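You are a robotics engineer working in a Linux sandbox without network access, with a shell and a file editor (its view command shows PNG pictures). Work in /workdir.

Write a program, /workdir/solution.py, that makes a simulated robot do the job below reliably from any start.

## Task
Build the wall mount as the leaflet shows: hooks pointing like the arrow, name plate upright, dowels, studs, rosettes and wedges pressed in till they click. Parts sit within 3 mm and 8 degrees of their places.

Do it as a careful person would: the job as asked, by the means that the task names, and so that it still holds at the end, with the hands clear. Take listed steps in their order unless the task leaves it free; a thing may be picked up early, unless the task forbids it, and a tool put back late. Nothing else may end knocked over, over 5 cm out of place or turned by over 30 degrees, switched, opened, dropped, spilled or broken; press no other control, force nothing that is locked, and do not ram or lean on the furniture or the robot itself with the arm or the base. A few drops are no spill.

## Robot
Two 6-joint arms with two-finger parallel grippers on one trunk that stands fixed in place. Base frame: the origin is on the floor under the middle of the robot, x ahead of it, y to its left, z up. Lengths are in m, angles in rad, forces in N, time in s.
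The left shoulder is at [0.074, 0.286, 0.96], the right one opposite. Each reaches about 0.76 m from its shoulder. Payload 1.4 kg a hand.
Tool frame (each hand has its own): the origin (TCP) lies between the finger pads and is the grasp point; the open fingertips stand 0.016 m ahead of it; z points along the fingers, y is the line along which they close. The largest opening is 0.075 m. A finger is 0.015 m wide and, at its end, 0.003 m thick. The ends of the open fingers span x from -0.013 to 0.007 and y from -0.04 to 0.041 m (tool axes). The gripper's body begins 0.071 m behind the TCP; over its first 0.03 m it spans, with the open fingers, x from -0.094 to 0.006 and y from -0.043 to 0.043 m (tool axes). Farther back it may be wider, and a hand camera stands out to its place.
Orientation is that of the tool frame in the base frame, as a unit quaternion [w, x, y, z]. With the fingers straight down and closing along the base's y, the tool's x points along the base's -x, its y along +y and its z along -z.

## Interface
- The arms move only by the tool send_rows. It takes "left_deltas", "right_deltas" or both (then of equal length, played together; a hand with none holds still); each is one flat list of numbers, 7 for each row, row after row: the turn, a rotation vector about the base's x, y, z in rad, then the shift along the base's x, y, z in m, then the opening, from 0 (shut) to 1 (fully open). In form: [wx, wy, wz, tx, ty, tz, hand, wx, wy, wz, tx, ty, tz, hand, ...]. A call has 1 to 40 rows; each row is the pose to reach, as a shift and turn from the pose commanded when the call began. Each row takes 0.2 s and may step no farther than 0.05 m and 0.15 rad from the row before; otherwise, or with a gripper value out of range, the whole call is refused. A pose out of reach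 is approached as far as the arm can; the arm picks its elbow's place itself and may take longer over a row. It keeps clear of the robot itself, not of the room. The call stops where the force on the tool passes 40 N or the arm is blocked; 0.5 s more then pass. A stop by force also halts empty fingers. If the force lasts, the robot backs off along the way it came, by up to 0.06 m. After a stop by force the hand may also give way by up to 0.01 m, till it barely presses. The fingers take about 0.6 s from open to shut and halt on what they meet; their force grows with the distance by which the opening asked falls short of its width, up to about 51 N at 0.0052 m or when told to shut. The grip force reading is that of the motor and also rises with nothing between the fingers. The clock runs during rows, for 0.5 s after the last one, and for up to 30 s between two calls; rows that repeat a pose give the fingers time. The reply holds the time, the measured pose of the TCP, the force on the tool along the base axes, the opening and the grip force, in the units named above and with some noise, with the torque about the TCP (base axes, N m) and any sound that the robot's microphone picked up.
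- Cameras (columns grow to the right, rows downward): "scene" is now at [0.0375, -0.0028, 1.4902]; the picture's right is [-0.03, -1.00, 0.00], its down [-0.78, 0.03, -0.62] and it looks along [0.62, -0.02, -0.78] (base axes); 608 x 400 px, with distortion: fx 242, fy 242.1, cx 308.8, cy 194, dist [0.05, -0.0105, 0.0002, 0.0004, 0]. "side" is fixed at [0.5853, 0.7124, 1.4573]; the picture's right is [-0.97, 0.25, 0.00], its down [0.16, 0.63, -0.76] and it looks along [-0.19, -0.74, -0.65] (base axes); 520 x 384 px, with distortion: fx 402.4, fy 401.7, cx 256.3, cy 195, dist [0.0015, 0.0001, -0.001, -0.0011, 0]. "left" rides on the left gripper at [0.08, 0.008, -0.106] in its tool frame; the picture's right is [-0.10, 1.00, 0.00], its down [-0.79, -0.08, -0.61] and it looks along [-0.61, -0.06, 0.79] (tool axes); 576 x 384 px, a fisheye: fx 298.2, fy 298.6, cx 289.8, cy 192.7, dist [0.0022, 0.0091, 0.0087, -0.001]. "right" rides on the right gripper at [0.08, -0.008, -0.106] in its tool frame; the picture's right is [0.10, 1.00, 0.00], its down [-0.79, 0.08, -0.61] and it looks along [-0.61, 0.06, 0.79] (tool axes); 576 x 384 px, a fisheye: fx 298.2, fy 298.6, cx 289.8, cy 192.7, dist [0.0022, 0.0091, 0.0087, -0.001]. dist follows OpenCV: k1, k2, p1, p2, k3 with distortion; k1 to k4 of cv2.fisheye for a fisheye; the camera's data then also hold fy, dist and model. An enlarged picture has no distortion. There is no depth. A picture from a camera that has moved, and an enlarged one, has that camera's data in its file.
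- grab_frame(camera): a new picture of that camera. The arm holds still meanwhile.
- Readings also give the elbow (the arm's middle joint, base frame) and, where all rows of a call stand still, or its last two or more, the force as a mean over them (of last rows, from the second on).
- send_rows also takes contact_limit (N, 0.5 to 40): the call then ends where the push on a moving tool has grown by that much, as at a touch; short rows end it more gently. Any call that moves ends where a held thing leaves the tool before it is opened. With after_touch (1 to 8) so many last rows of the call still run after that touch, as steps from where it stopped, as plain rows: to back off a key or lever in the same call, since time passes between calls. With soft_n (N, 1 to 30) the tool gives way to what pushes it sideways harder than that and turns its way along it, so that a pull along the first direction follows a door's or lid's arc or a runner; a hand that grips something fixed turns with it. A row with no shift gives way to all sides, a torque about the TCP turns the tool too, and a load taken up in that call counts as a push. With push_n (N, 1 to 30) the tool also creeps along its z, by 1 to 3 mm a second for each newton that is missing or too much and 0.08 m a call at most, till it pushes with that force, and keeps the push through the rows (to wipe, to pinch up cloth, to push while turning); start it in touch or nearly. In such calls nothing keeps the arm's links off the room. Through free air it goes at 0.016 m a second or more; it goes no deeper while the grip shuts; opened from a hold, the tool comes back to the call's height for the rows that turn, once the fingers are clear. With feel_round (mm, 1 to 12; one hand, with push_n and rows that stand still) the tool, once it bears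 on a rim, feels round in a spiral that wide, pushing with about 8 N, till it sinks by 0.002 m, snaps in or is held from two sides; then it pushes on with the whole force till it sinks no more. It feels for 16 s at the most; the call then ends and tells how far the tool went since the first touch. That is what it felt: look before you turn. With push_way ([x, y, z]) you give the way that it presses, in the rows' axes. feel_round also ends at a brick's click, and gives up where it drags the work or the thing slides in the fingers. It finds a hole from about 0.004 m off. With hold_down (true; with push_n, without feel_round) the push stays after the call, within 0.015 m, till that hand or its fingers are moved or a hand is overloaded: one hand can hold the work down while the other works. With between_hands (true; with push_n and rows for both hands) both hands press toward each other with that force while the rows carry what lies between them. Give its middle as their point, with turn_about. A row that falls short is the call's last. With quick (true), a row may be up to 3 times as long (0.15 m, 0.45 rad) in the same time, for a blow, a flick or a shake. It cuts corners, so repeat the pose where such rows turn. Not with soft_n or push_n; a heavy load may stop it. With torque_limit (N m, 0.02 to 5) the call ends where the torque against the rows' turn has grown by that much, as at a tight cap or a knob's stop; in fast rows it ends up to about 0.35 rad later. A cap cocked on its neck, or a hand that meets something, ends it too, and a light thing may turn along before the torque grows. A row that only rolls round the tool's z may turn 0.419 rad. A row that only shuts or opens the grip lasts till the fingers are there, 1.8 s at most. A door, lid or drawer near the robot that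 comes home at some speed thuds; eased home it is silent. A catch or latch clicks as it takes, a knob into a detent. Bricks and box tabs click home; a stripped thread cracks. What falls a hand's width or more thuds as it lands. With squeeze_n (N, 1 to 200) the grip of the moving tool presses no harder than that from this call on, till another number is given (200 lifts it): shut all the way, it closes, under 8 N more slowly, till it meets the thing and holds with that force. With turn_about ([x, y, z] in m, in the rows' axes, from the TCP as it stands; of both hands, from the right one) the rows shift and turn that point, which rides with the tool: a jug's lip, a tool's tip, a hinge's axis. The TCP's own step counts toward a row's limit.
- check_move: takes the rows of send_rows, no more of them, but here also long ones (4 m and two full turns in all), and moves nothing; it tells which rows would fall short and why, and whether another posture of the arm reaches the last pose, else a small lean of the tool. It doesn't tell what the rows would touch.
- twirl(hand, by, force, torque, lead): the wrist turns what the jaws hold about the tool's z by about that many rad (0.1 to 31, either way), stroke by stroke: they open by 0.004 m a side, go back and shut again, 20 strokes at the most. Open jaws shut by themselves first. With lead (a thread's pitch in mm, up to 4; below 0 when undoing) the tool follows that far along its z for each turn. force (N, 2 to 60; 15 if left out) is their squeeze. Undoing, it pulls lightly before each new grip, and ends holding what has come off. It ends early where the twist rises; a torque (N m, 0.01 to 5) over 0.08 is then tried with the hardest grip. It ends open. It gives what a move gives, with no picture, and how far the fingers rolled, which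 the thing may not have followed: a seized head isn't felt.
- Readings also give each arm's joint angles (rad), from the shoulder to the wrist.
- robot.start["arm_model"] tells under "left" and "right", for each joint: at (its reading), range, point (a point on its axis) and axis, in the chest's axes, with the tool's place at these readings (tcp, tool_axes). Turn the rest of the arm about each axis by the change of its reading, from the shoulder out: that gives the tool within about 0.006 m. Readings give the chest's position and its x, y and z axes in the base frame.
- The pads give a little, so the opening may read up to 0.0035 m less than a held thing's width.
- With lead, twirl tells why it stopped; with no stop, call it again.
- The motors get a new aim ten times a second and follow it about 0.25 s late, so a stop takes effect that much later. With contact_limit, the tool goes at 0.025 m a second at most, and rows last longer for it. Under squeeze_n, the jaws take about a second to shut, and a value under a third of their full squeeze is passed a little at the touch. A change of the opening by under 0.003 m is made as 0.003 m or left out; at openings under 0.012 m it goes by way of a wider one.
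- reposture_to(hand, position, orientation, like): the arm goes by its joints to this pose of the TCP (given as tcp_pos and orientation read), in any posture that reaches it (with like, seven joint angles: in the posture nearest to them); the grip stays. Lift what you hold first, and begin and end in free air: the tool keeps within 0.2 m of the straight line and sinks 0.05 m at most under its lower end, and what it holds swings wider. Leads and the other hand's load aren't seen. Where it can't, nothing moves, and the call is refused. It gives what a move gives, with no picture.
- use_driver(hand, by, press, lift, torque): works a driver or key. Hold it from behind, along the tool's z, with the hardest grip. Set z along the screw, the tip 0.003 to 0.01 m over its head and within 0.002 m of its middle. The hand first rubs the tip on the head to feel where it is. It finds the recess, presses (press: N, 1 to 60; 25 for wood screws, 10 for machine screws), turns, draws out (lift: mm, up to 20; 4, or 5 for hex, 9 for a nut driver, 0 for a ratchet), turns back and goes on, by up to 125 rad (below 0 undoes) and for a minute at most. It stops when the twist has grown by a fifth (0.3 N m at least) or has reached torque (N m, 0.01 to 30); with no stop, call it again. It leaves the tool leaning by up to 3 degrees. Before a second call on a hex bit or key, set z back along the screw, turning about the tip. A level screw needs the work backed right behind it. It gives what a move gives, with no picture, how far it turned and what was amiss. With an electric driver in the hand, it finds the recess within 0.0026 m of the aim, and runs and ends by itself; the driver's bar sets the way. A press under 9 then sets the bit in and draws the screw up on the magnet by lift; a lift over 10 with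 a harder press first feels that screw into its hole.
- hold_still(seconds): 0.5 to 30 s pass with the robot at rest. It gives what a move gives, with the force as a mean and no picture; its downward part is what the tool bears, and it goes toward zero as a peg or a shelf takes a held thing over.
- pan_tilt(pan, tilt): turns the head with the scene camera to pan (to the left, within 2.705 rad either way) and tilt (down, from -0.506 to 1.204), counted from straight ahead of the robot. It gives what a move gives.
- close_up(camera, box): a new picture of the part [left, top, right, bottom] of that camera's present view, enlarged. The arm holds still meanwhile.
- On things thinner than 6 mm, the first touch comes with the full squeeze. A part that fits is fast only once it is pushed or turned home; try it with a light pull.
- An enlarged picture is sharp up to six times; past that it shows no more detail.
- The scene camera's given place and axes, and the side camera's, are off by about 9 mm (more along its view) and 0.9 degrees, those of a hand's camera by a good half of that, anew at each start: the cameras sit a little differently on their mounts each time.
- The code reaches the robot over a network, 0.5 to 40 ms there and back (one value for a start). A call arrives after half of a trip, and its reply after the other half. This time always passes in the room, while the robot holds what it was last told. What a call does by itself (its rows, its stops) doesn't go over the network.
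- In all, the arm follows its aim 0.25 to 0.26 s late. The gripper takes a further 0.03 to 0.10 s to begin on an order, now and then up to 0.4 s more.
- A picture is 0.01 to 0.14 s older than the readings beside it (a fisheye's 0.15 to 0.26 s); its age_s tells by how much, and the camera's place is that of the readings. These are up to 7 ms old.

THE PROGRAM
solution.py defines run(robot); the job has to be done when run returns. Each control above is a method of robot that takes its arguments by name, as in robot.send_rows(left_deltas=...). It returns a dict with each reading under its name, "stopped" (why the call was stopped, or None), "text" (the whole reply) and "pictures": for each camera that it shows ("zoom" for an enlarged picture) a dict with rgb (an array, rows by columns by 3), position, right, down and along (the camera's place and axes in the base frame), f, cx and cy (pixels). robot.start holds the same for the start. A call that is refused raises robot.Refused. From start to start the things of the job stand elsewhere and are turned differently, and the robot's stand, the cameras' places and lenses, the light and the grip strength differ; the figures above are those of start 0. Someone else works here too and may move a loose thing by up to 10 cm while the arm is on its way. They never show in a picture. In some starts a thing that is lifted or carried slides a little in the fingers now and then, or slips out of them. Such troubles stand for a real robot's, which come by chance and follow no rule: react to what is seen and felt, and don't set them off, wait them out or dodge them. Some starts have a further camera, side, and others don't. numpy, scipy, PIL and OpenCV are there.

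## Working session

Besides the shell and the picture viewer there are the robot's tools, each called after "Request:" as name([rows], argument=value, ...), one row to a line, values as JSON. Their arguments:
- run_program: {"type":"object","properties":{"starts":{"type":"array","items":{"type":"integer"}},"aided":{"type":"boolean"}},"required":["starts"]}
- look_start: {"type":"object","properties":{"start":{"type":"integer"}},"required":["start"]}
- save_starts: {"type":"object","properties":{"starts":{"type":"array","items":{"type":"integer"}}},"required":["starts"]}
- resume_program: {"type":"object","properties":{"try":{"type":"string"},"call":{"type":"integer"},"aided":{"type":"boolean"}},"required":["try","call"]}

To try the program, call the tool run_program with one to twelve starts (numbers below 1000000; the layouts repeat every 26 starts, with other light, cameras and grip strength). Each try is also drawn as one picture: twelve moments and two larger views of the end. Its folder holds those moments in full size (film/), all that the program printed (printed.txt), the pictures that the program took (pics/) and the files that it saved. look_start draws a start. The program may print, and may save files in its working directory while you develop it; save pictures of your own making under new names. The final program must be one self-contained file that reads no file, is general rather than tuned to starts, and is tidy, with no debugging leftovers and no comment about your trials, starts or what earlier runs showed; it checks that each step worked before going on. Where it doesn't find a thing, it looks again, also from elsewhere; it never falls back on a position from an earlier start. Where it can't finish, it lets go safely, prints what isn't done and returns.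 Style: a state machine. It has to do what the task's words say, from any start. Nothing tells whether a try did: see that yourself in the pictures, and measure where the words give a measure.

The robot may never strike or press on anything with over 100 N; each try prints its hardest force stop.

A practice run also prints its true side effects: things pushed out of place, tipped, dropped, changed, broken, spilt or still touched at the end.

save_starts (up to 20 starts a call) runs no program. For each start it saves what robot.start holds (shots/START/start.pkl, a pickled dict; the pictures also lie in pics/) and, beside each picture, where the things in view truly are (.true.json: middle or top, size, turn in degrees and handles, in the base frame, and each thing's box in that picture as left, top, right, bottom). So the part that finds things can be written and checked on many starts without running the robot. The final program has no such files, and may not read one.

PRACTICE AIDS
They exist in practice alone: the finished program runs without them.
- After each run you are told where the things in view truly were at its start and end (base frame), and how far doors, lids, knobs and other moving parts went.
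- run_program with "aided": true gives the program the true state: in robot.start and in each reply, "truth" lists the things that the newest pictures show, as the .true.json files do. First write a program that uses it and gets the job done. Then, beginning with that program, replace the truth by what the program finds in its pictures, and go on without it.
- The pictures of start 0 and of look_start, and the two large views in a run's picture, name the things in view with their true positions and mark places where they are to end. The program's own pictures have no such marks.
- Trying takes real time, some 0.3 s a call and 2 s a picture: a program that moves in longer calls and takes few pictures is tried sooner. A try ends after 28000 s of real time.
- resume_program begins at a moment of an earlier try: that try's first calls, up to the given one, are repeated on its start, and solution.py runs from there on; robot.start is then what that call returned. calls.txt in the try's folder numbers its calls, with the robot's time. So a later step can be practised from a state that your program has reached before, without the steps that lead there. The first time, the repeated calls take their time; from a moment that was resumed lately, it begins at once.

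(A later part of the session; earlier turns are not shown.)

```bash
cd /workdir; cat src/70_job.py
```

```text
# ---------------------------------------------------------------- the job

State = enum.Enum("State", "PREPARE SURVEY CALIBRATE PLAN SEARCH EXAMINE APPROACH GRASP CARRY ALIGN ENTER PUSH RELEASE "
                           "CHECK PRESS DRAG RECOVER FINISH")
# Tool poses of the left hand from which its camera sees the tray: place, yaw and tilt in degrees.
CALIBRATION_POSES = [((-0.1, 0.1, 0.17), 0, 35), ((-0.08, 0.12, 0.15), -80, 10), ((-0.12, 0, 0.16), -30, 20),
                     ((-0.1, 0.25, 0.15), 60, 15), ((-0.05, 0.3, 0.14), 0, 30)]
SEARCH_POSES = [((-0.02, 0.1, 0.2), 0, 0), ((0, 0.36, 0.2), 0, 0), ((0.1, 0.3, 0.2), 0, 15),
                ((-0.1, 0.2, 0.2), -80, 0), ((-0.1, 0.45, 0.2), 60, 0)]
# How far along the line of sight, where the camera is least sure, a part is aimed off at each try to enter.
ENTRY_OFFSETS = np.array([0, 0, 1, -1, 0, 2, -2]) * MM
MOST_SETBACKS = 60


class Job:
    """The state machine. Each state is a method that returns the next state; whatever goes wrong leads to RECOVER."""

    def __init__(self, robot):
        self.rig = Rig(robot)
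        self.bench = None
        self.arm = self.part = self.transfer = self.target = self.held = self.in_hand = None
        self.setbacks = 0.0
        self.tries = Counter()

    def run(self):
        state = State.PREPARE
        state = resumed(self, state)  # dev
        while state:
            log("==", state.name, self.part and self.part.kind.name, "%.0f s, cpu %.0f, %d MB" % (time.time() - STARTED, time.process_time(), __import__("resource").getrusage(0).ru_maxrss / 1000))  # dev
            checkpoint(self, state)  # dev
            try:
                state = getattr(self, state.name.lower())()
            except Exception as trouble:
                self.note(f"{state.name.lower()}: {trouble}")
                if not isinstance(trouble, Trouble): log("CRASH", __import__("traceback").format_exc())  # dev
                state = None if state is State.FINISH else State.RECOVER if self.bench else State.FINISH
            if state and self.setbacks > MOST_SETBACKS + (0 if self.held is None else 5):
                state = State.FINISH

    def note(self, setback):
        print(setback)
        self.setbacks += 1

    # ------------------------------------------------------------ looking

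    def look(self, pressing=False):
        held = [] if self.held is None else [(self.part.kind.shape, self.held)]
        return self.rig.look(self.arm, self.bench.things(self.part if held else None), held, pressing)

    def fingers_in(self, view):
        """The gripper's shape and pose in a view of the hand's camera."""
        return gripper_shape(round(self.arm.gap / MM)), view.pose @ inverse(self.arm.mount)

    def hiding(self, view, part):
        """What may hide a part in a view of the hand's camera: the fingers, the tray, and other parts."""
        near = [other for other in self.bench.parts if other is not part
                and np.linalg.norm(other.middle - view.eye) < np.linalg.norm(part.middle - view.eye) + 0.1]
        return [self.fingers_in(view), (TRAY, np.eye(4)), *shapes_of(near)]

    def shows(self, view, part):
        return share_shown(view, part.kind.shape, part.pose, self.hiding(view, part)) > 0.35

    def refit(self, part, wide, earlier=()):
        """Finds a part that stands by itself anew in a view of the hand's camera. Returns whether it is there."""
        close, others = self.rig.look_closely(self.arm, wide, part), self.hiding(wide, part)
        support, T = fit_at_rest(part, close, others, earlier)
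        log("refit", part.kind.name, short(difference(T, part.pose)), support, "at", (T[:3, 3] / MM).round(1))  # dev
        snap("refit", close, [(part.kind.shape, T)], others=others)  # dev
        if support < (0.35 if earlier or part.place or part.kind is HOOK
                      else max(0.48 - 0.04 * self.bench.doubted(part.kind), 0.35)):
            return False
        part.pose, part.seen_closely, part.doubtful = T, True, False
        return True

    def look_at_held(self, pressing=False):
        """Finds the part in the fingers anew, unless other parts hide it, and sets its pose. Returns the wide view."""
        if abs(self.held_width() - self.transfer.width) > 3 * MM:
            raise Trouble(f"the fingers are {self.arm.gap / MM:.1f} mm apart, which is not the part's width")
        view, part = self.look(pressing), self.part
        shape, tool, others = part.kind.shape, self.fingers_in(view)[1], self.hiding(view, part)
        part.pose = tool @ self.held
        shown = share_shown(view, shape, part.pose, others) / (share_shown(view, shape, part.pose, others[:2]) + 0.01)
        if shown < 0.48:
            log("held hidden", shown, "at", (part.pose[:3, 3] / MM).round(1))  # dev
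            return view
        close, others[0] = self.rig.look_closely(self.arm, view, part), (gripper_shape(round(self.arm.gap / MM) + 0.8), tool)
        still = self.in_hand and keeps_still(close, self.in_hand, shape, part.pose, others[0])
        slides = () if still else (2, 4, 6, 8, 11) + (-2, -4, -6) * pressing
        support, T = fit_in_fingers(close, shape, part.pose, tool, others, slides, 0.3 * (1 - shown))
        self.in_hand = close
        log("held", short(difference(inverse(tool) @ T, self.held)), support, shown, "still" if still else "moved", "at", (T[:3, 3] / MM).round(1), "axis", (T[:2, 2] / DEG).round(1))  # dev
        snap("held", close, [(part.kind.shape, T)], others=others)  # dev
        if support > 0.35:
            part.pose, self.held = T, inverse(tool) @ T
        elif not pressing:
            raise Trouble(f"the {part.kind.name} does not show in the fingers as it should")
        return view

    def held_width(self):
        return self.arm.gap + 1.5 * MM

    def look_from(self, arm, place, yaw, tilt):
        """Takes the arm to a pose that is given for the left hand. Returns its camera's view, or None."""
        self.take(arm)
        arm.opening = 1.0
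        T = tool_pose(np.multiply(place, (1, arm.side, 1)), yaw * DEG * arm.side, tilt * DEG)
        self.rig.travel(arm, arm.within_reach(T), self.bench.relief())
        if not arm.mount_known:
            self.rig.find_fingers(arm)
        return self.look() if arm.mount_known else None

    def take_stock(self, view, around, reach, hints=()):
        """Takes stock of the parts within that distance of a point, by a view of the hand's camera."""
        flat = mosaic([view], *(around[:2, None] + (-reach, reach)), grain=0.5 * MM)
        self.bench.take_stock(flat, [self.fingers_in(view)], hints)

    def look_around(self, view):
        """Looks for the part in the rest of this view, since it is not where it was taken to be."""
        part, bench = self.part, self.bench
        self.note(f"The {part.kind.name} is not where it was taken to be.")
        bench.parts.remove(part)
        bench.doubts.append(part)
        missing = bench.missing(part.kind)
        self.take_stock(view, part.middle, 0.16, [part.middle])
        return State.PLAN if bench.missing(part.kind) < missing else State.SURVEY

    def check_guides(self, view):
        """Makes sure that the parts through and along which the held one is to go are in their places."""
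        for guide in self.bench.guides_of(self.target.place):
            if self.shows(view, guide):
                T, weights = fit_pose([view], guide.kind.shape, guide.pose, likely_moves(1 * MM, 1e-5, 1e-4, 1 * DEG),
                                      self.hiding(view, guide), (4 * MM, 2 * MM, 0.8 * MM))
                log("guide", guide.kind.name, short(difference(T, guide.place.pose)), len(weights), weights.mean())  # dev
                if weights.mean() > 0.25:
                    guide.pose = guide.pose if guide.kind is HOOK else T
                elif not self.tries[guide, self.target.place]:
                    self.tries[guide, self.target.place] += 1
                    raise Trouble(f"the {guide.kind.name} does not show in its place")

    # ------------------------------------------------------------ moving

    def take(self, arm):
        """Makes this the working arm, with the other one out of its way."""
        self.arm = arm
        for other in self.rig.arms:
            if other is not arm:
                self.rig.park(other, self.bench.relief)

    def goal(self):
        """The pose in which the held part is to be let go."""
        place = self.target.place
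        return nudged(self.target.pose, self.bench.play_at(place)) if place else self.target.pose

    def over_mouth(self, height):
        """The held part's pose at that height over the one in which it begins to enter."""
        goal, place = self.goal(), self.target.place
        if place:
            return shifted(goal, place.mouth(height)[:3, 3] - self.target.pose[:3, 3])
        depth = -self.bench.relief(self.part).grown(2).clearance(apply(goal, self.part.kind.shape.skin))
        return shifted(goal, EZ * (max(depth, 0) + height))

    def choose_release(self, places):
        """Plans anew where to let go of the part as it now lies in the fingers."""
        target = plan_release(self.transfer, self.held, places, self.bench.surroundings(self.part))
        if target is None:
            raise Trouble(f"there is no room to put the {self.part.kind.name} down as it is held")
        self.target = target
        self.setbacks += 0.25
        log("release at", self.target.pose[:3, 3] / MM, lean(self.target.tool), bool(self.target.place))  # dev
        return State.CARRY

    def press_down(self, tool, clicks):
        for force in (17, 24, 30) if clicks else (2,):
            self.rig.bear(self.arm, tool, force)
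            if self.rig.clicked:
                break

    def let_go(self, play):
        """Opens the fingers and draws them back from the part."""
        self.held = None
        self.rig.glide(self.arm, self.arm.tool @ pose(-EZ * self.transfer.retreat), wait=2,
                       opening=min((self.transfer.width + 2 * play) / FULL_GAP, 1.0))

    def set_down(self):
        """Lowers what the hand holds till it meets something, and lets it go."""
        arm = self.arm
        room = self.bench.relief(self.part).clearance(apply(arm.tool, hand_points(arm.gap)))
        self.rig.glide(arm, shifted(arm.aim, -EZ * max(room - 2 * MM, 0)), stride=3 * MM, contact_limit=8)
        self.let_go(4 * MM)

    def hover(self, arm, gap, goal):
        """Brings the fingers, with that gap, to a pose just over a part, steering by the camera."""
        self.take(arm)
        arm.opening, self.rig.clicked = gap / FULL_GAP, False
        self.rig.travel(arm, arm.raised(goal, goal[2, 3] + 0.025), self.bench.relief())
        self.look()
        back = arm.run_up(goal, self.bench.relief().grown(2), hand_points(gap))
        for share in (0.8, 0.5, 0.5, 0.5):
            if self.rig.creep(arm, goal, back, contact_limit=15):
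                raise Trouble(f"the fingers met something above the {self.part.kind.name}")
            self.look()
            arm.make_up(goal, share)
            log("miss", short(difference(arm.tool, goal)))  # dev
            if np.linalg.norm((arm.tool - goal)[:2, 3]) < 0.9 * MM:
                break

    def after_push(self):
        """A click tells that the part is home; without one, it takes a look."""
        if not (self.part.place.clicks and self.rig.clicked):
            return State.CHECK
        self.part.pose, self.part.home = self.part.place.pose, True
        log("placed", self.part.kind.name, "clicked")  # dev
        return State.SURVEY

    # ------------------------------------------------------------ states

    def prepare(self):
        """Finds the tray and the leaflet with the head camera."""
        if self.bench is None:
            for arm in self.rig.arms:
                self.rig.follow(arm, [arm.parked])
        for pan, tilt in ((0.0, 1.0), (0.1, 0.9), (-0.1, 1.1)):
            self.rig.call("pan_tilt", pan=pan, tilt=tilt)
            if self.rig.find_tray():
                self.bench = Bench(self.rig.arms[0].base, find_leaflet(self.rig.head), self.bench and self.bench.parts)
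                return State.SURVEY
        raise Trouble("the tray is not to be seen")

    def survey(self):
        """Takes stock of the parts with the head camera."""
        self.part = None
        self.take(None)
        view = self.rig.overview()
        if view is None:
            self.note("The tray is not where it was seen.")
            return State.PREPARE
        self.bench.take_stock(view)
        return State.PLAN if all(arm.calibrated for arm in self.rig.arms) else State.CALIBRATE

    def calibrate(self):
        """Learns how each arm's readings err, from views of the tray."""
        for arm in self.rig.arms:
            for lookout in CALIBRATION_POSES * 2:
                if not arm.calibrated:
                    self.look_from(arm, *lookout)
            if not arm.calibrated:
                raise Trouble(f"the {arm.hand} hand's camera does not find the tray or the fingers")
        return State.PLAN

    def plan(self):
        """Chooses the part to be dealt with next, and what to do with it."""
        bench, places = self.bench, self.bench.open_places()
        self.transfer = None
        self.part = next((part for part in bench.parts if part.doubtful), None)
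        if self.part:
            return State.EXAMINE
        bench.settle()
        self.part = next((part for part in bench.parts if part.place and not part.home), None)
        if self.part:
            return State.PRESS
        if places and give_up(self, places[0].kind): return State.PLAN  # dev
        if not places:
            return State.FINISH
        if not bench.loose(places[0].kind):
            return State.SEARCH
        self.transfer = bench.next_transfer(places, self.rig.arms)
        if self.transfer is None:
            self.part = min(bench.loose(places[0].kind), key=lambda part: part.seen_closely)
            return State.DRAG if self.part.seen_closely else State.EXAMINE
        self.part, self.target = self.transfer.part, self.transfer.target
        self.part.pose = self.transfer.source.pose
        self.setbacks += 0 if self.target.place else 0.25 if self.transfer.cost < 9 else 1
        log("plan", self.transfer.arm.hand, self.transfer.cost, "width", self.transfer.width / MM, *[(lean(s.tool), s.play / MM, (s.pose[:3, 3] / MM).round(1)) for s in (self.transfer.source, self.target)], "grip", (inverse(self.part.pose) @ self.transfer.source.tool)[:3, 3] / MM)  # dev
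        return State.APPROACH

    def search(self):
        """Looks for a missing part with a hand's camera, from another pose each time."""
        kind = self.bench.open_places()[0].kind
        sweep, turn = divmod(self.tries["search", kind], len(SEARCH_POSES))
        self.tries["search", kind] += 1
        if sweep == 4:
            self.note(f"No loose {kind.name} is to be seen.")
            return State.FINISH
        view = self.look_from(self.rig.arms[sweep % 2], *SEARCH_POSES[turn])
        self.take_stock(view, self.arm.tool[:3, 3], 0.25)
        return State.SURVEY if turn == len(SEARCH_POSES) - 1 else State.PLAN

    def examine(self):
        """Takes a hand's camera to where it sees the part well."""
        self.tries["examine", self.part] += 1
        self.setbacks += 0.25
        found = plan_look(self.part, self.rig.arms, self.bench.surroundings())
        if found is None or self.tries["examine", self.part] > 8:
            self.part.seen_closely, self.part.doubtful = True, False
            return State.PLAN
        arm, tool = found
        log("examine", arm.hand, lean(tool), tool[:3, 3] / MM)  # dev
        self.take(arm)
        arm.opening = 1.0
        self.rig.travel(arm, tool, self.bench.relief())
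        return State.CHECK

    def approach(self):
        """Comes down to the part in two steps, and finds it anew at each."""
        arm, part, source = self.transfer.arm, self.part, self.transfer.source
        self.take(arm)
        behind = inverse(source.pose) @ source.tool @ pose(-EZ * self.transfer.retreat)
        arm.opening = min((self.transfer.width + 2 * source.play) / FULL_GAP, 1.0)
        T = part.pose @ behind
        self.rig.travel(arm, arm.raised(T, T[2, 3] + 0.05), self.bench.relief())
        view = self.look()
        if not self.shows(view, part):
            if not part.seen_closely:
                return State.EXAMINE
        elif not self.refit(part, view):
            return self.look_around(view)
        if self.bench.place_taken_by(part):
            return State.CHECK
        far, turn = apart(part.pose, source.pose)
        if far > 4 * MM or turn > 8 * DEG:
            self.setbacks += 0.25
            return State.PLAN
        T = part.pose
        if self.rig.glide(arm, T @ behind, contact_limit=20):
            raise Trouble("the hand met something above the part")
        near = self.look()
        if self.shows(near, part) and not self.refit(part, near, [view]):
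            return self.look_around(near)
        if apart(part.pose, T)[0] > 4 * MM:
            raise Trouble(f"the {part.kind.name} has moved")
        return State.GRASP

    def grasp(self):
        """Brings the fingers round the part, shuts them, and keeps a picture of how it lies between them."""
        arm, part = self.arm, self.part
        grip = inverse(self.transfer.source.pose) @ self.transfer.source.tool
        goal = part.pose @ grip
        for attempt in range(3):
            if self.rig.creep(arm, goal, -goal[:3, 2] * 7 * MM if attempt else None, contact_limit=15):
                raise Trouble(f"the fingers met something beside the {part.kind.name}")
            view = self.look()
            miss = apart(arm.tool, goal)[0]
            log("miss", short(difference(arm.tool, goal)))  # dev
            if miss < 1.4 * MM:
                break
            arm.make_up(goal, 0.7)
        if miss > 3 * MM:
            raise Trouble(f"the fingers stay {miss / MM:.0f} mm short of their place on the {part.kind.name}")
        self.rig.set_gap(arm, 0)
        if abs(self.held_width() - self.transfer.width) > 3 * MM:
            self.let_go(self.transfer.source.play)
            part.doubtful = True
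            raise Trouble(f"the fingers did not shut on the {part.kind.name} as planned")
        self.held, self.in_hand = pinched(inverse(arm.tool) @ part.pose, grip), self.rig.look_closely(arm, view, part)
        snap("grasp", self.in_hand, [(part.kind.shape, arm.tool @ self.held)], others=self.hiding(view, part))  # dev
        self.tries["recover"] = 0
        return State.CARRY

    def carry(self):
        """Takes the part over its target, high enough for the camera to see it past the other parts."""
        arm, relief, skin = self.arm, self.bench.relief(self.part), self.part.kind.shape.skin
        poses = shifted(self.over_mouth(14 * MM), np.outer(np.arange(4) * 15 * MM, EZ))
        tools = poses @ inverse(self.held)
        sights = [relief.openness(tool[None, :3] @ CAMERA, apply(T, skin[::7]))[0] for T, tool in zip(poses, tools)]
        best = (np.minimum(sights, 0.85) - (arm.margin(tools) < 0.05)).argmax()
        DROP[0] = True  # dev
        self.rig.travel(arm, tools[best], relief, apply(self.held, skin[::len(skin) // 300 + 1]),
                        leaving=[arm.raised(arm.tool, arm.tool[2, 3] + 0.022)])
        self.tries["enter"] = 0
        return State.ALIGN

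    def align(self):
        """Brings the part down to just over its mouth, steering by the camera."""
        arm, part, place = self.arm, self.part, self.target.place
        height = (1.2 if place and not place.travel else 3) * MM
        relief, aimed = self.bench.relief(part).grown(2), None
        for attempt in range(8):
            view = self.look_at_held()
            far, turn = apart(self.target.pose @ inverse(self.held), self.target.tool)
            if far > 3.5 * MM or turn > 4 * DEG:
                return self.choose_release(self.bench.open_places() if place else [])
            if place and attempt < 2:
                self.check_guides(view)
            sight = unit((part.middle - view.eye) * (1, 1, 0))
            goal = shifted(self.over_mouth(height), sight * ENTRY_OFFSETS[self.tries["enter"]])
            miss = difference(part.pose, goal)
            log("miss", short(miss))  # dev
            if attempt and fits_mouth(part.kind, miss, (0.85 + 0.15 * attempt) * (1 if place else 2)):
                arm.lag, self.rig.clicked = difference(arm.aim, arm.tool), False
                return State.ENTER
            if attempt:
                arm.make_up(aimed, 0.8 if attempt == 1 else 0.5)
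            aimed = goal @ inverse(self.held)
            if not attempt:
                back = arm.run_up(aimed, relief, np.vstack([hand_points(arm.gap), apply(self.held, part.kind.shape.skin)]))
            if self.rig.creep(arm, aimed, back, contact_limit=12):
                raise Trouble(f"the hand or the {part.kind.name} met something on the way down")
        raise Trouble(f"the {part.kind.name} stays {np.linalg.norm(miss[:2]) / MM:.1f} mm off its aim")

    def enter(self):
        """Lowers the part gently as far as it goes without a push, and looks whether it went in."""
        arm, part, place = self.arm, self.part, self.target.place
        rim = place.last_rim if place else self.over_mouth(0)[2, 3]
        low = max(self.goal()[2, 3], place.pose[2, 3] + 4 * MM if place and place.clicks else -1)
        if place and not place.travel and part.pose[2, 3] < rim + 2.5 * MM:
            return State.RELEASE
        if rim - low < 3 * MM:
            return State.PUSH
        self.rig.glide(arm, shifted(arm.aim, EZ * (low - MM - part.pose[2, 3])), stride=1.5 * MM, contact_limit=12)
        self.look_at_held(pressing=True)
        if part.pose[2, 3] < rim - 2.2 * MM:
            return State.PUSH
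        log("BLOCKED")  # dev
        self.rig.glide(arm, shifted(arm.tool, EZ * (self.over_mouth(10 * MM) - part.pose)[2, 3]), stride=3 * MM)
        self.tries["enter"] += 1
        if self.tries["enter"] == len(ENTRY_OFFSETS):
            raise Trouble(f"the {part.kind.name} does not go in")
        return State.ALIGN

    def push(self):
        """Takes the part all the way down, harder each time until it clicks."""
        place, goal = self.target.place, self.goal()
        clicks = place and place.clicks and goal[2, 3] < place.pose[2, 3] + MM
        self.press_down(goal @ inverse(self.held), clicks)
        if not (clicks and self.rig.clicked):
            self.look_at_held(pressing=True)
            if place and not place.clicks and self.part.pose[2, 3] > goal[2, 3] + 3 * MM:
                raise Trouble(f"the {self.part.kind.name} stops short")
        return State.RELEASE

    def release(self):
        """Lets the part go. One that has gone in without a click is still to be pressed."""
        part, place = self.part, self.target.place
        self.let_go(self.target.play)
        if place:
            part.place, part.pose = place, place.holding(part.pose)
            return State.PRESS if place.clicks and not self.rig.clicked else self.after_push()
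        fall = self.bench.relief(part).clearance(apply(self.target.pose, part.kind.shape.skin))
        part.pose = nudged(shifted(self.target.pose, -EZ * fall * (fall > 3 * MM)),
                           difference(part.pose, self.target.pose) * (1, 1, 0, 0, 0, 1))
        return State.CHECK

    def check(self):
        """Looks how the part has come to rest."""
        part = self.part
        view = self.look()
        if not self.shows(view, part):
            self.bench.failures.append(self.arm.tool)
            return State.EXAMINE
        untouched = part.doubtful
        if not self.refit(part, view):
            return self.look_around(view)
        place = part.place or self.bench.place_taken_by(part)
        if place and place.takes(part.pose):
            log("off by", short(difference(place.nearest(part.pose), place.pose)))  # dev
            part.place, part.pose = place, place.holding(part.pose)
            down = part.pose[2, 3] < place.pose[2, 3] + 1.5 * MM
            part.home = down and (not place.clicks or self.tries["press", place] >= 2)
            log("placed", part.kind.name, short(difference(part.pose, place.pose)), "home", part.home)  # dev
        elif place:
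            self.note(f"The {part.kind.name} is off its place.")
            part.place, part.home = None, False
        return State.PLAN if untouched or part.place and not part.home else State.SURVEY

    def press(self):
        """Presses a part home with a fingertip."""
        part, place = self.part, self.part.place
        self.tries["press", place] += 1
        gap, proud = 8 * MM * (part.kind is WEDGE), max(part.pose[2, 3] - place.pose[2, 3], 0)
        top = apply(part.pose, EZ * part.kind.shape.corners[:, 2].max()) - (0.7 * MM * (part.kind is WEDGE), 0, proud)
        found = plan_touch(top, gap, self.rig.arms, self.bench.surroundings(part))
        if found is None or self.tries["press", place] > 6:
            self.note(f"The {part.kind.name} cannot be pressed home.")
            return State.FINISH
        arm, down = found
        log("press", arm.hand, lean(down), down[:3, 3] / MM)  # dev
        self.hover(arm, gap, shifted(down, EZ * (proud + 3 * MM)))
        self.press_down(down, True)
        self.rig.glide(arm, shifted(down, EZ * (proud + 0.03)))
        return self.after_push()

    def drag(self):
        """Draws a part that no hand can take as it lies into the open, with a fingertip."""
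        self.note(f"No hand can take the {self.part.kind.name} as it lies.")
        self.tries["drag"] += 1
        found = plan_drag(self.part, self.rig.arms, self.bench.surroundings(self.part))
        if found is None or self.tries["drag"] > 8:
            return State.FINISH
        arm, down, stroke = found
        log("drag", arm.hand, lean(down), down[:3, 3] / MM, stroke / MM)  # dev
        self.hover(arm, 0.0, shifted(down, EZ * 3 * MM))
        self.rig.bear(arm, down, 4, stroke)
        self.rig.glide(arm, shifted(down, stroke + EZ * 0.03))
        self.part.seen_closely = False
        return State.SURVEY

    def recover(self):
        """Finds a safe way to be rid of what the hand holds, and goes back to looking."""
        arm, part = self.arm, self.part
        if arm and part:
            self.bench.failures.append(arm.tool)
        if self.held is None:
            return State.SURVEY
        self.tries["recover"] += 1
        for guide in self.bench.guides_of(self.target.place) if self.target.place else ():
            guide.doubtful = True
        self.rig.set_gap(arm, 0)
        if arm.gap < 2 * MM:
            print(f"The {part.kind.name} has left the fingers.")
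            self.held, part.pose, part.seen_closely = None, self.transfer.source.pose, False
            self.bench.failures.append(self.transfer.source.tool)
            return State.SURVEY
        self.transfer = self.transfer._replace(width=self.held_width())
        if self.tries["recover"] < 3:
            return self.choose_release([])
        self.set_down()
        part.pose, part.seen_closely = self.transfer.source.pose, False
        return State.SURVEY

    def finish(self):
        """Tells what is left undone, and takes the hands away."""
        parts = self.bench.parts if self.bench else []
        left = Counter(place.kind.name for place in PLACES if not any(p.place is place and p.home for p in parts))
        inspect(self)  # dev
        print("Not done: " + ", ".join(f"{count} x {name}" for name, count in left.items()) if left else "Done.")
        if self.held is not None:
            self.set_down()
        if self.bench:
            self.take(None)
        return None


def run(robot):
    Job(robot).run()
```

```bash
cd /workdir; cat src/50_arms.py src/60_rig.py
```

```text
# ---------------------------------------------------------------- arms

LOWEST = np.array([-2.583, -1.536, 0.45, -1.536, 0.035, -2.059])
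HIGHEST = np.array([3.019, 2.059, 3.054, 1.536, 3.107, 2.059])
SQUARE = np.array([0, 0, np.pi / 2, np.pi / 2, np.pi / 2, 0])
FULL_GAP = 0.075
# How far each joint gives, motor and gears together, for each newton metre.
GIVE = np.array([0.136, 0.176, 0.26, 0.45, 0.9, 0.136]) * DEG
MOST_LAG = np.repeat([6 * MM, 1.5 * DEG], 3)


def turns_about(axis, angles):
    cross = np.cross(np.eye(3), axis)
    angles = np.asarray(angles)[..., None, None]
    return np.eye(3) + np.sin(angles) * cross + (1 - np.cos(angles)) * (cross @ cross)


class Linkage:
    """The drawn geometry of one arm, in the base frame. Poses and joint angles may come in stacks."""

    def __init__(self, side):
        self.side = side
        self.axes = np.array([-EZ * side, EY, EY, EY, EX * side, EZ * side])
        self.points = np.array([(x, 0.3 * side, z) for x, z in (
            (0.06, 0.96), (0.08, 0.96), (0.08, 1.224), (0.325, 1.284), (0.325, 1.21), (0.325, 1.21))])
        self.tool = tool_pose((0.281, 0.3 * side, 1.0437))

    def chain(self, q):
        """The joints' axes and places, and the tool's pose."""
        T = np.broadcast_to(np.eye(4), q.shape[:-1] + (4, 4))
        axes, points = [], []
        for k, (axis, point) in enumerate(zip(self.axes, self.points)):
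            axes.append(T[..., :3, :3] @ axis)
            points.append(T[..., :3, :3] @ point + T[..., :3, 3])
            R = turns_about(axis, q[..., k] - SQUARE[k])
            T = T @ pose(point - R @ point, R)
        return np.stack(axes, -2), np.stack(points, -2), T @ self.tool

    def joints(self, T):
        """The joint angles for a tool pose; the elbow comes out straight where the pose is too far."""
        x, z = T[..., :3, 0], T[..., :3, 2]
        wrist = T[..., :3, :] @ WRIST - self.points[0]
        outward = unit(wrist * (1, 1, 0))
        pitch = np.arctan2((z * outward).sum(-1), -z[..., 2])
        far = (wrist * outward).sum(-1) - 0.02 - 0.074 * np.sin(pitch)
        high = wrist[..., 2] + 0.074 * np.cos(pitch)
        upper, lower = 0.264, np.hypot(0.245, 0.06)
        bend = np.arccos(np.clip((far ** 2 + high ** 2 - upper ** 2 - lower ** 2) / (2 * upper * lower), -1, 1))
        shoulder = np.pi / 2 - np.arctan2(high, far) - np.arctan2(lower * np.sin(bend), upper + lower * np.cos(bend))
        elbow = bend + np.arctan2(0.06, 0.245)
        back = -np.cos(pitch)[..., None] * outward - np.sin(pitch)[..., None] * EZ
        swing = np.arcsin(np.clip((z * np.cross(EZ, outward)).sum(-1), -1, 1))
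        roll = np.arctan2((x * np.cross(z, back)).sum(-1), (x * back).sum(-1))
        return np.stack([-self.side * np.arctan2(outward[..., 1], outward[..., 0]), shoulder, elbow,
                         np.pi - pitch - shoulder - elbow, np.pi / 2 + self.side * swing, -self.side * roll], -1)

    def loads(self, q):
        """The torques with which the arm's weight bears on its joints."""
        axes, points, tool = self.chain(q)
        weights = [(1, 1.3, points[..., 1:3, :].mean(-2)), (2, 1.0, points[..., 2:4, :].mean(-2)),
                   (3, 0.5, points[..., 3, :]), (4, 0.4, points[..., 4, :]),
                   (5, 0.7, tool[..., :3, :] @ np.array([-0.044, 0, -0.1, 1]))]
        return sum((np.cross(centre[..., None, :] - points, -9.8 * mass * EZ) * axes).sum(-1) * (np.arange(6) <= link)
                   for link, mass, centre in weights)


class Arm:
    """One arm, with what its camera has shown about the errors of its readings.

    The errors are the joints' zeros, the joints' give under load, and a shift and turn of the arm's foot.
    """
    USUAL = np.r_[np.zeros(6), (0, 0.04, 0.05, 0.25, 0.8, 0), np.zeros(3), (0, -1, 0)] * DEG
    SPREAD = np.r_[np.array([1, 1, 1, 2.5, 2, 2.5, 0.001, 0.02, 0.04, 0.12, 0.25, 0.001]) * DEG, np.full(3, 0.012),
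                   np.array([0.2, 0.4, 0.3]) * DEG]

    def __init__(self, hand):
        self.hand = hand
        self.side = 1 if hand == "left" else -1
        self.linkage = Linkage(self.side)
        self.errors = self.USUAL.copy()
        self.base = np.eye(4)
        self.mount, self.mount_known = np.eye(4), False
        self.sightings = []
        self.offset = self.lag = np.zeros(6)
        self.opening = 1.0
        self.commanded = self.read = self.q = self.gap = None

    def take_readings(self, reply):
        w, *vector = reply[self.hand + "_orientation"]
        self.read = pose(reply[self.hand + "_tcp_pos"], Rotation.from_quat([*vector, w]).as_matrix())
        self.q = self.linkage.joints(self.read)
        self.gap = reply[self.hand + "_finger_gap"]

    def pose_at(self, q, errors=None):
        """Where the tool is in the work frame when the joints read q."""
        errors = self.errors if errors is None else errors
        true = q + errors[:6] + errors[6:12] * self.linkage.loads(q)
        return nudged(self.base, errors[12:], self.shoulder) @ self.linkage.chain(true)[2]

    @property
    def tool(self):
        """Where the tool is now, with the offset that the last look has shown."""
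        return nudged(self.pose_at(self.q), self.offset)

    @property
    def aim(self):
        """Where the tool would be if the joints had reached their command."""
        return nudged(self.pose_at(self.linkage.joints(self.commanded)), self.offset)

    @property
    def calibrated(self):
        return len(self.sightings) >= 5

    @property
    def shoulder(self):
        return apply(self.base, self.linkage.points[0])

    @property
    def parked(self):
        """The readings at which the arm leaves the table to the other arm and to the head camera."""
        return self.linkage.joints(tool_pose((0.2, 0.43 * self.side, 1.04), 0.5 * self.side, 0.25))

    def straight(self, A, B, stride):
        """The readings along a straight line of the tool."""
        far, turn = apart(A, B)
        shares = np.linspace(0, 1, int(max(far / stride, turn / 0.1)) + 2)[1:]
        return list(self.joints_for(np.array([nudged(between(A, B, share), -self.offset) for share in shares])))

    def raised(self, T, height):
        """T raised to a height, and moved to or from the shoulder as far as it takes to stay in reach."""
        return T if T[2, 3] >= height else self.within_reach(shifted(T, EZ * (height - T[2, 3])))

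    def within_reach(self, T):
        inward = unit((self.shoulder - T[:3, 3]) * (1, 1, 0))
        poses = shifted(T, np.outer(np.outer(np.arange(60) * 5 * MM, (1, -1)), inward))
        return poses[(self.margin(poses) > 0.05).argmax()]

    def unloaded(self, T):
        """The readings at which the tool would be at T if the joints didn't give."""
        return self.linkage.joints(inverse(nudged(self.base, self.errors[12:], self.shoulder)) @ T) - self.errors[:6]

    def joints_for(self, T):
        """The readings at which the tool is at T."""
        q = self.unloaded(T)
        return q - self.errors[6:12] * self.linkage.loads(q)

    def bearing(self, q, force):
        """The command with which the tool stays where the readings q put it, while it presses down with that force."""
        axes, points, tool = self.linkage.chain(q)
        torques = -force * np.cross(axes, apply(tool, EZ * TIP) - points)[:, 2]
        return q + torques * GIVE

    def margin(self, T):
        """The angle that is left to the nearest joint limit or to the wall with the tool at T; below zero out of reach."""
        q = self.unloaded(T)
        return np.minimum(np.minimum(q - LOWEST, HIGHEST - q).min(-1), (T[..., 1, :] @ WRIST - WALL - 0.09) * 4)

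    def make_up(self, goal, share):
        """Lets the next moves make up for that share of how far the tool has missed this goal."""
        self.lag = np.clip(difference(self.aim, between(goal, self.tool, share)), -MOST_LAG, MOST_LAG)

    def run_up(self, goal, relief, cloud):
        """A shift up and aside from a goal that keeps a cloud of the tool's points clear of the relief, and from which
        each of the big joints has some way to go, so that none of them sticks."""
        shifts = np.vstack([drum(0, 0, 5 * MM, [8 * MM]), EZ * 8 * MM])
        turns = np.abs(self.joints_for(shifted(goal, shifts)) - self.joints_for(goal))[:, :3].min(1)
        return shifts[(turns + 10 * np.minimum(relief.clearance(apply(shifted(goal, shifts), cloud)) - 3 * MM, 0)).argmax()]

    def learn(self, tool):
        """Takes in that the tool has just been seen at this pose."""
        self.sightings.append((self.q, inverse(self.base) @ tool))
        q, seen = map(np.array, zip(*self.sightings[:10], *self.sightings[10:][-70:]))
        noise = np.repeat([0.7 * MM, 0.15 * DEG], 3)

        def misfit(x):
            off = difference(self.base @ seen, self.pose_at(q, self.USUAL + x * self.SPREAD)) / noise
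            return np.r_[(off / (1 + (off / 3) ** 2) ** 0.25).ravel(), x]

        start = (self.errors - self.USUAL) / self.SPREAD
        self.errors = self.USUAL + least_squares(misfit, start, max_nfev=8).x * self.SPREAD
# ---------------------------------------------------------------- the robot's controls

class Trouble(Exception):
    """A step did not go as planned; the message tells what was seen or felt."""


class Rig:
    """Moves the arms and takes pictures, in the work frame."""

    def __init__(self, robot):
        self.robot = robot
        self.arms = [Arm(hand) for hand in HANDS]
        self.reply = robot.start
        self.head = None
        self.clicked = False
        for arm in self.arms:
            if "left_tcp_pos" not in robot.start: continue  # dev
            arm.take_readings(robot.start)
            arm.commanded = arm.read

    def call(self, control, **arguments):
        self.reply = getattr(self.robot, control)(**arguments)
        for arm in self.arms:
            if arm.hand + "_tcp_pos" in self.reply:
                arm.take_readings(self.reply)
        sounds = " ".join(line for line in self.reply["text"].splitlines() if line.startswith("heard"))
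        self.clicked |= "snap" in sounds or "click" in sounds
        trace(control, arguments, self)  # dev
        return self.reply

    def send(self, arm, poses, opening=None, **options):
        """Runs through commanded poses of the base frame, one a row. Returns why it stopped, or None."""
        arm.opening = arm.opening if opening is None else opening
        if inject(self, arm, poses): return "the held thing left the tool"  # dev
        for first in range(0, len(poses), 40):
            batch = np.array(poses[first:first + 40])
            steps = difference(batch, arm.commanded)
            rows = np.c_[steps[:, 3:], steps[:, :3], np.full(len(steps), arm.opening)]
            stopped = self.call("send_rows", **{arm.hand + "_deltas": rows.ravel().tolist()}, **options)["stopped"]
            arm.commanded = arm.read if stopped else batch[-1]
            log("     lag", short(difference(batch[-1], arm.read)))  # dev
            if stopped:
                return stopped
        return None

    def follow(self, arm, path, stride=0.04, rest=0, wait=0, **options):
        """Runs through a list of joint readings, in rows of about that length, with still rows before and after."""
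        poses, last = [arm.commanded] * wait, arm.linkage.joints(arm.commanded)
        for q in path:
            fine = arm.linkage.chain(np.linspace(last, q, 9))[2]
            far, turn = apart(fine[1:], fine[:-1])
            count = int(np.ceil(8 * max(far.max() / stride, turn.max() / min(stride * 5, 0.14), 1e-3)))
            poses += list(arm.linkage.chain(np.linspace(last, q, count + 1)[1:])[2])
            last = q
        return self.send(arm, poses + poses[-1:] * rest, **options)

    def glide(self, arm, *poses, stride=0.01, rest=2, **options):
        """Moves the tool through these poses in straight lines. Returns why it stopped, or None."""
        path = [q for A, B in zip((arm.aim, *poses), poses) for q in arm.straight(A, B, stride)]
        return self.follow(arm, path, rest=rest, **options)

    def creep(self, arm, goal, back=None, **options):
        """Eases the tool in to a goal, after backing off from it by that shift. The joints then lag much alike each time."""
        goal = nudged(goal, arm.lag)
        starts = [arm.aim] if back is None else [shifted(goal, back)] * 2
        far = apart(starts[0], goal)[0]
        steps = [between(goal, starts[0], left / far) for left in np.array([8, 5.5, 3.5, 2, 1, 0.4]) * MM if left < far]
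        return self.glide(arm, *starts[1:], *starts[1:], *steps, goal, **options)

    def bear(self, arm, goal, force, stroke=np.zeros(3)):
        """Takes the tool to a goal, presses straight down there with that force through a stroke, and eases off again."""
        goal = nudged(goal, arm.lag)
        path, along = arm.straight(arm.aim, goal, 2 * MM), arm.straight(goal, shifted(goal, stroke), 3 * MM)
        rising, falling = ((0.2, 0.4, 0.6, 0.75, 0.9, 1), (1, 0.6, 0.2, 0)) if force > 8 else ((0.5, 1), (0,))
        path += [arm.bearing(path[-1], force * share) for share in rising] + [arm.bearing(q, force) for q in along]
        path += [arm.bearing(along[-1], force * share) for share in falling]
        self.follow(arm, path, rest=2, contact_limit=min(force + 14, 36))

    def travel(self, arm, goal, relief, load=None, room=0.015, leaving=()):
        """Moves the tool through the leaving poses, then over the relief to the goal; load lists what it holds."""
        cloud = np.vstack([hand_points(arm.gap), *([] if load is None else [load])])
        arm.commanded = between(arm.commanded, arm.read, 0.3 if apart(arm.commanded, arm.read)[0] < 4 * MM else 1)
        relief = relief.grown(8)
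        poses = [arm.aim, *leaving]
        for height in np.arange(0.03, 0.32, 0.01):
            ends = arm.raised(poses[-1], height), arm.raised(goal, height)
            tools = arm.pose_at(np.linspace(*arm.joints_for(np.array(ends)), 50))
            if min(relief.clearance(points).min() for points in (apply(tools, cloud), wrist_points(tools))) > room:
                break
        path = [q for A, B in zip(poses, poses[1:]) for q in arm.straight(A, B, 0.01)]
        path += arm.straight(poses[-1], ends[0], 0.02) + [arm.joints_for(ends[0]), arm.joints_for(ends[1])]
        arm.offset = arm.lag = np.zeros(6)
        path += [path[-1]] + arm.straight(ends[1], goal, 0.02)
        stopped = self.follow(arm, path, rest=2)
        if stopped or apart(arm.tool, goal)[0] > 0.012:
            raise Trouble(f"the {arm.hand} hand did not get through: {stopped or 'it fell short'}")

    def park(self, arm, relief_of):
        if np.abs(arm.q - arm.parked).max() > 0.05:
            self.travel(arm, arm.pose_at(arm.parked), relief_of(), room=0.03)

    def set_gap(self, arm, gap, **options):
        self.send(arm, [arm.commanded] * 2, opening=min(gap / FULL_GAP, 1.0), **options)

    def picture(self, camera, box=None):
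        if box is None:
            return View(self.call("grab_frame", camera=camera)["pictures"][camera])
        return View(self.call("close_up", camera=camera, box=[int(v) for v in box])["pictures"]["zoom"])

    def close_up(self, camera, wide, points, least):
        """An enlarged picture of these points of a wide one, no smaller than so many of its pixels."""
        pixels = wide.project(points)
        low, high = pixels.min(0), pixels.max(0)
        half = np.minimum(np.maximum((high - low) / 2, least / 2), wide.size / 2)
        middle = np.clip((low + high) / 2, half, wide.size - half)
        view = self.picture(camera, np.r_[middle - half, middle + half])
        view.pose = wide.pose
        return view

    def look_closely(self, arm, wide, part):
        """A close-up of a part from where the hand's camera took this wide picture; that one itself for a long part."""
        shape = part.kind.shape
        if shape.size > 0.1:
            return wide
        view = self.close_up(arm.hand, wide, apply(part.pose, shape.middle + (shape.corners - shape.middle) * 1.5), 64)
        view.faint = 0.07
        return view

    def find_tray(self):
        """Sets the work frame by the head camera. Returns whether the tray was found."""
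        wide = self.picture("scene")
        wide.pose = inverse(flat_pose(0.52, 0, 0.751)) @ wide.told
        likeness, seen = tray_likeness(wide), wide.pose
        tries = [flat_pose(x, y, 0, yaw) @ seen for x in np.arange(-0.2, 0.2, 0.02)
                 for y in np.arange(-0.24, 0.25, 0.02) for yaw in np.arange(-3, 4) * 5 * DEG]
        wide.pose = max(tries, key=likeness)
        likeness, seen = tray_likeness(wide), wide.pose
        step, _ = search(lambda x: likeness(nudged(seen, x, np.zeros(3))), np.repeat([0.012, 0.02], 3))
        wide.pose = nudged(seen, step, np.zeros(3))
        locate_camera([wide], TRAY, reaches=(4, 2))
        views = [self.close_up("scene", wide, box_corners(MAT[:2], y, [0]), 60) for y in ((-0.42, 0), (0, 0.42))]
        _, weights = locate_camera(views, TRAY, reaches=(8, 4, 2))
        base = views[0].pose @ inverse(views[0].told)
        wide.pose = base @ wide.told
        self.head = wide
        origin = inverse(base)[:3, 3]
        for arm in self.arms:
            arm.base = inverse(flat_pose(*origin, -yaw_of(base)))
        log("tray", origin, yaw_of(base) / DEG, weights.mean())  # dev
        return weights.mean() > 0.4

    def find_fingers(self, arm):
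        """Measures how the hand's camera sits, if the fingers show well enough."""
        views, gaps = [self.picture(arm.hand)], [arm.gap]
        for gap in (0.055, 0.03):
            self.set_gap(arm, gap)
            views.append(self.picture(arm.hand, (190, 125, 390, 258)))
            gaps.append(arm.gap)
        self.set_gap(arm, FULL_GAP)
        for view in views:
            view.pose = inverse(arm.read) @ view.told
        arm.mount, support = find_mount(views, gaps)
        log("mount", arm.hand, difference(arm.mount, inverse(arm.read) @ views[0].told) * 1000, support)  # dev
        arm.mount_known = support > 0.45

    def overview(self):
        """A view straight down on the table, joined from enlarged pictures of the head camera; None without the tray."""
        boxes = [box_corners((-0.24, 0.2), (y - 0.165, y + 0.165), [0]) for y in (-0.39, -0.13, 0.13, 0.39)]
        views = [self.close_up("scene", self.head, box, 60) for box in boxes]
        wide = self.picture("scene")
        if not self.follow_tray(views):
            return None
        for view in [wide] + views:
            view.pose = self.head.pose
        return mosaic([wide] + views, (-0.26, 0.3), (-0.62, 0.62))

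    def follow_tray(self, views):
        """Lets the work frame go along with the tray if it has slid. Returns whether these views show the tray."""
        T, weights = fit_pose(views, TRAY, np.eye(4), likely_moves(5 * MM, 1e-6, 1e-6, 1 * DEG), (), (8 * MM, 4 * MM, 2 * MM))
        far, turn = apart(T, np.eye(4))
        log("tray at", short(difference(T, np.eye(4))), weights.mean())  # dev
        if far + 0.3 * turn > 1.5 * MM and weights.mean() > 0.4:
            self.head.pose = inverse(T) @ self.head.pose
            for arm in self.arms:
                arm.base = inverse(T) @ arm.base
        return weights.mean() > 0.3

    def look(self, arm, things=(), held=(), pressing=False):
        """A picture of the hand's camera, placed by the tray in it, or by the readings where the tray doesn't show.

        Things and held list (shape, pose) pairs that may hide the tray, the latter in the tool frame.
        """
        view = self.picture(arm.hand)
        expected = arm.tool @ arm.mount
        carried = [(gripper_shape(round(arm.gap / MM)), np.eye(4)), *held]
        known = arm.calibrated
        for rough in (False, True) if known else (True,):
            view.pose = expected
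            if rough:
                likeness = tray_likeness(view, [(s, arm.tool @ T) for s, T in carried])
                spread = np.repeat([0.004, 0.015] if known else [0.012, 0.05], 3)
                view.pose = nudged(expected, search(lambda x: likeness(nudged(expected, x)), spread)[0])
            others = [*things, *((s, view.pose @ inverse(arm.mount) @ T) for s, T in carried)]
            information, weights = locate_camera([view], TRAY, others, (8, 4, 2.5), *((0.003, 0.015) if known else ()))
            seen = view.pose @ inverse(arm.mount)
            log("look", arm.hand, rough, len(weights), weights.mean(), short(difference(seen, arm.tool)))  # dev
            if len(weights) > 60 and weights.mean() > 0.45 and (not known or apart(seen, arm.tool)[0] < 0.012):
                if not pressing:
                    if np.trace(np.linalg.inv(information + np.eye(6))[:3, :3]) < (0.7 * MM) ** 2:
                        arm.learn(seen)
                    arm.offset = difference(seen, arm.pose_at(arm.q))
                return view
            if len(weights) <= 60:
                break
        view.pose = expected
        return view
```

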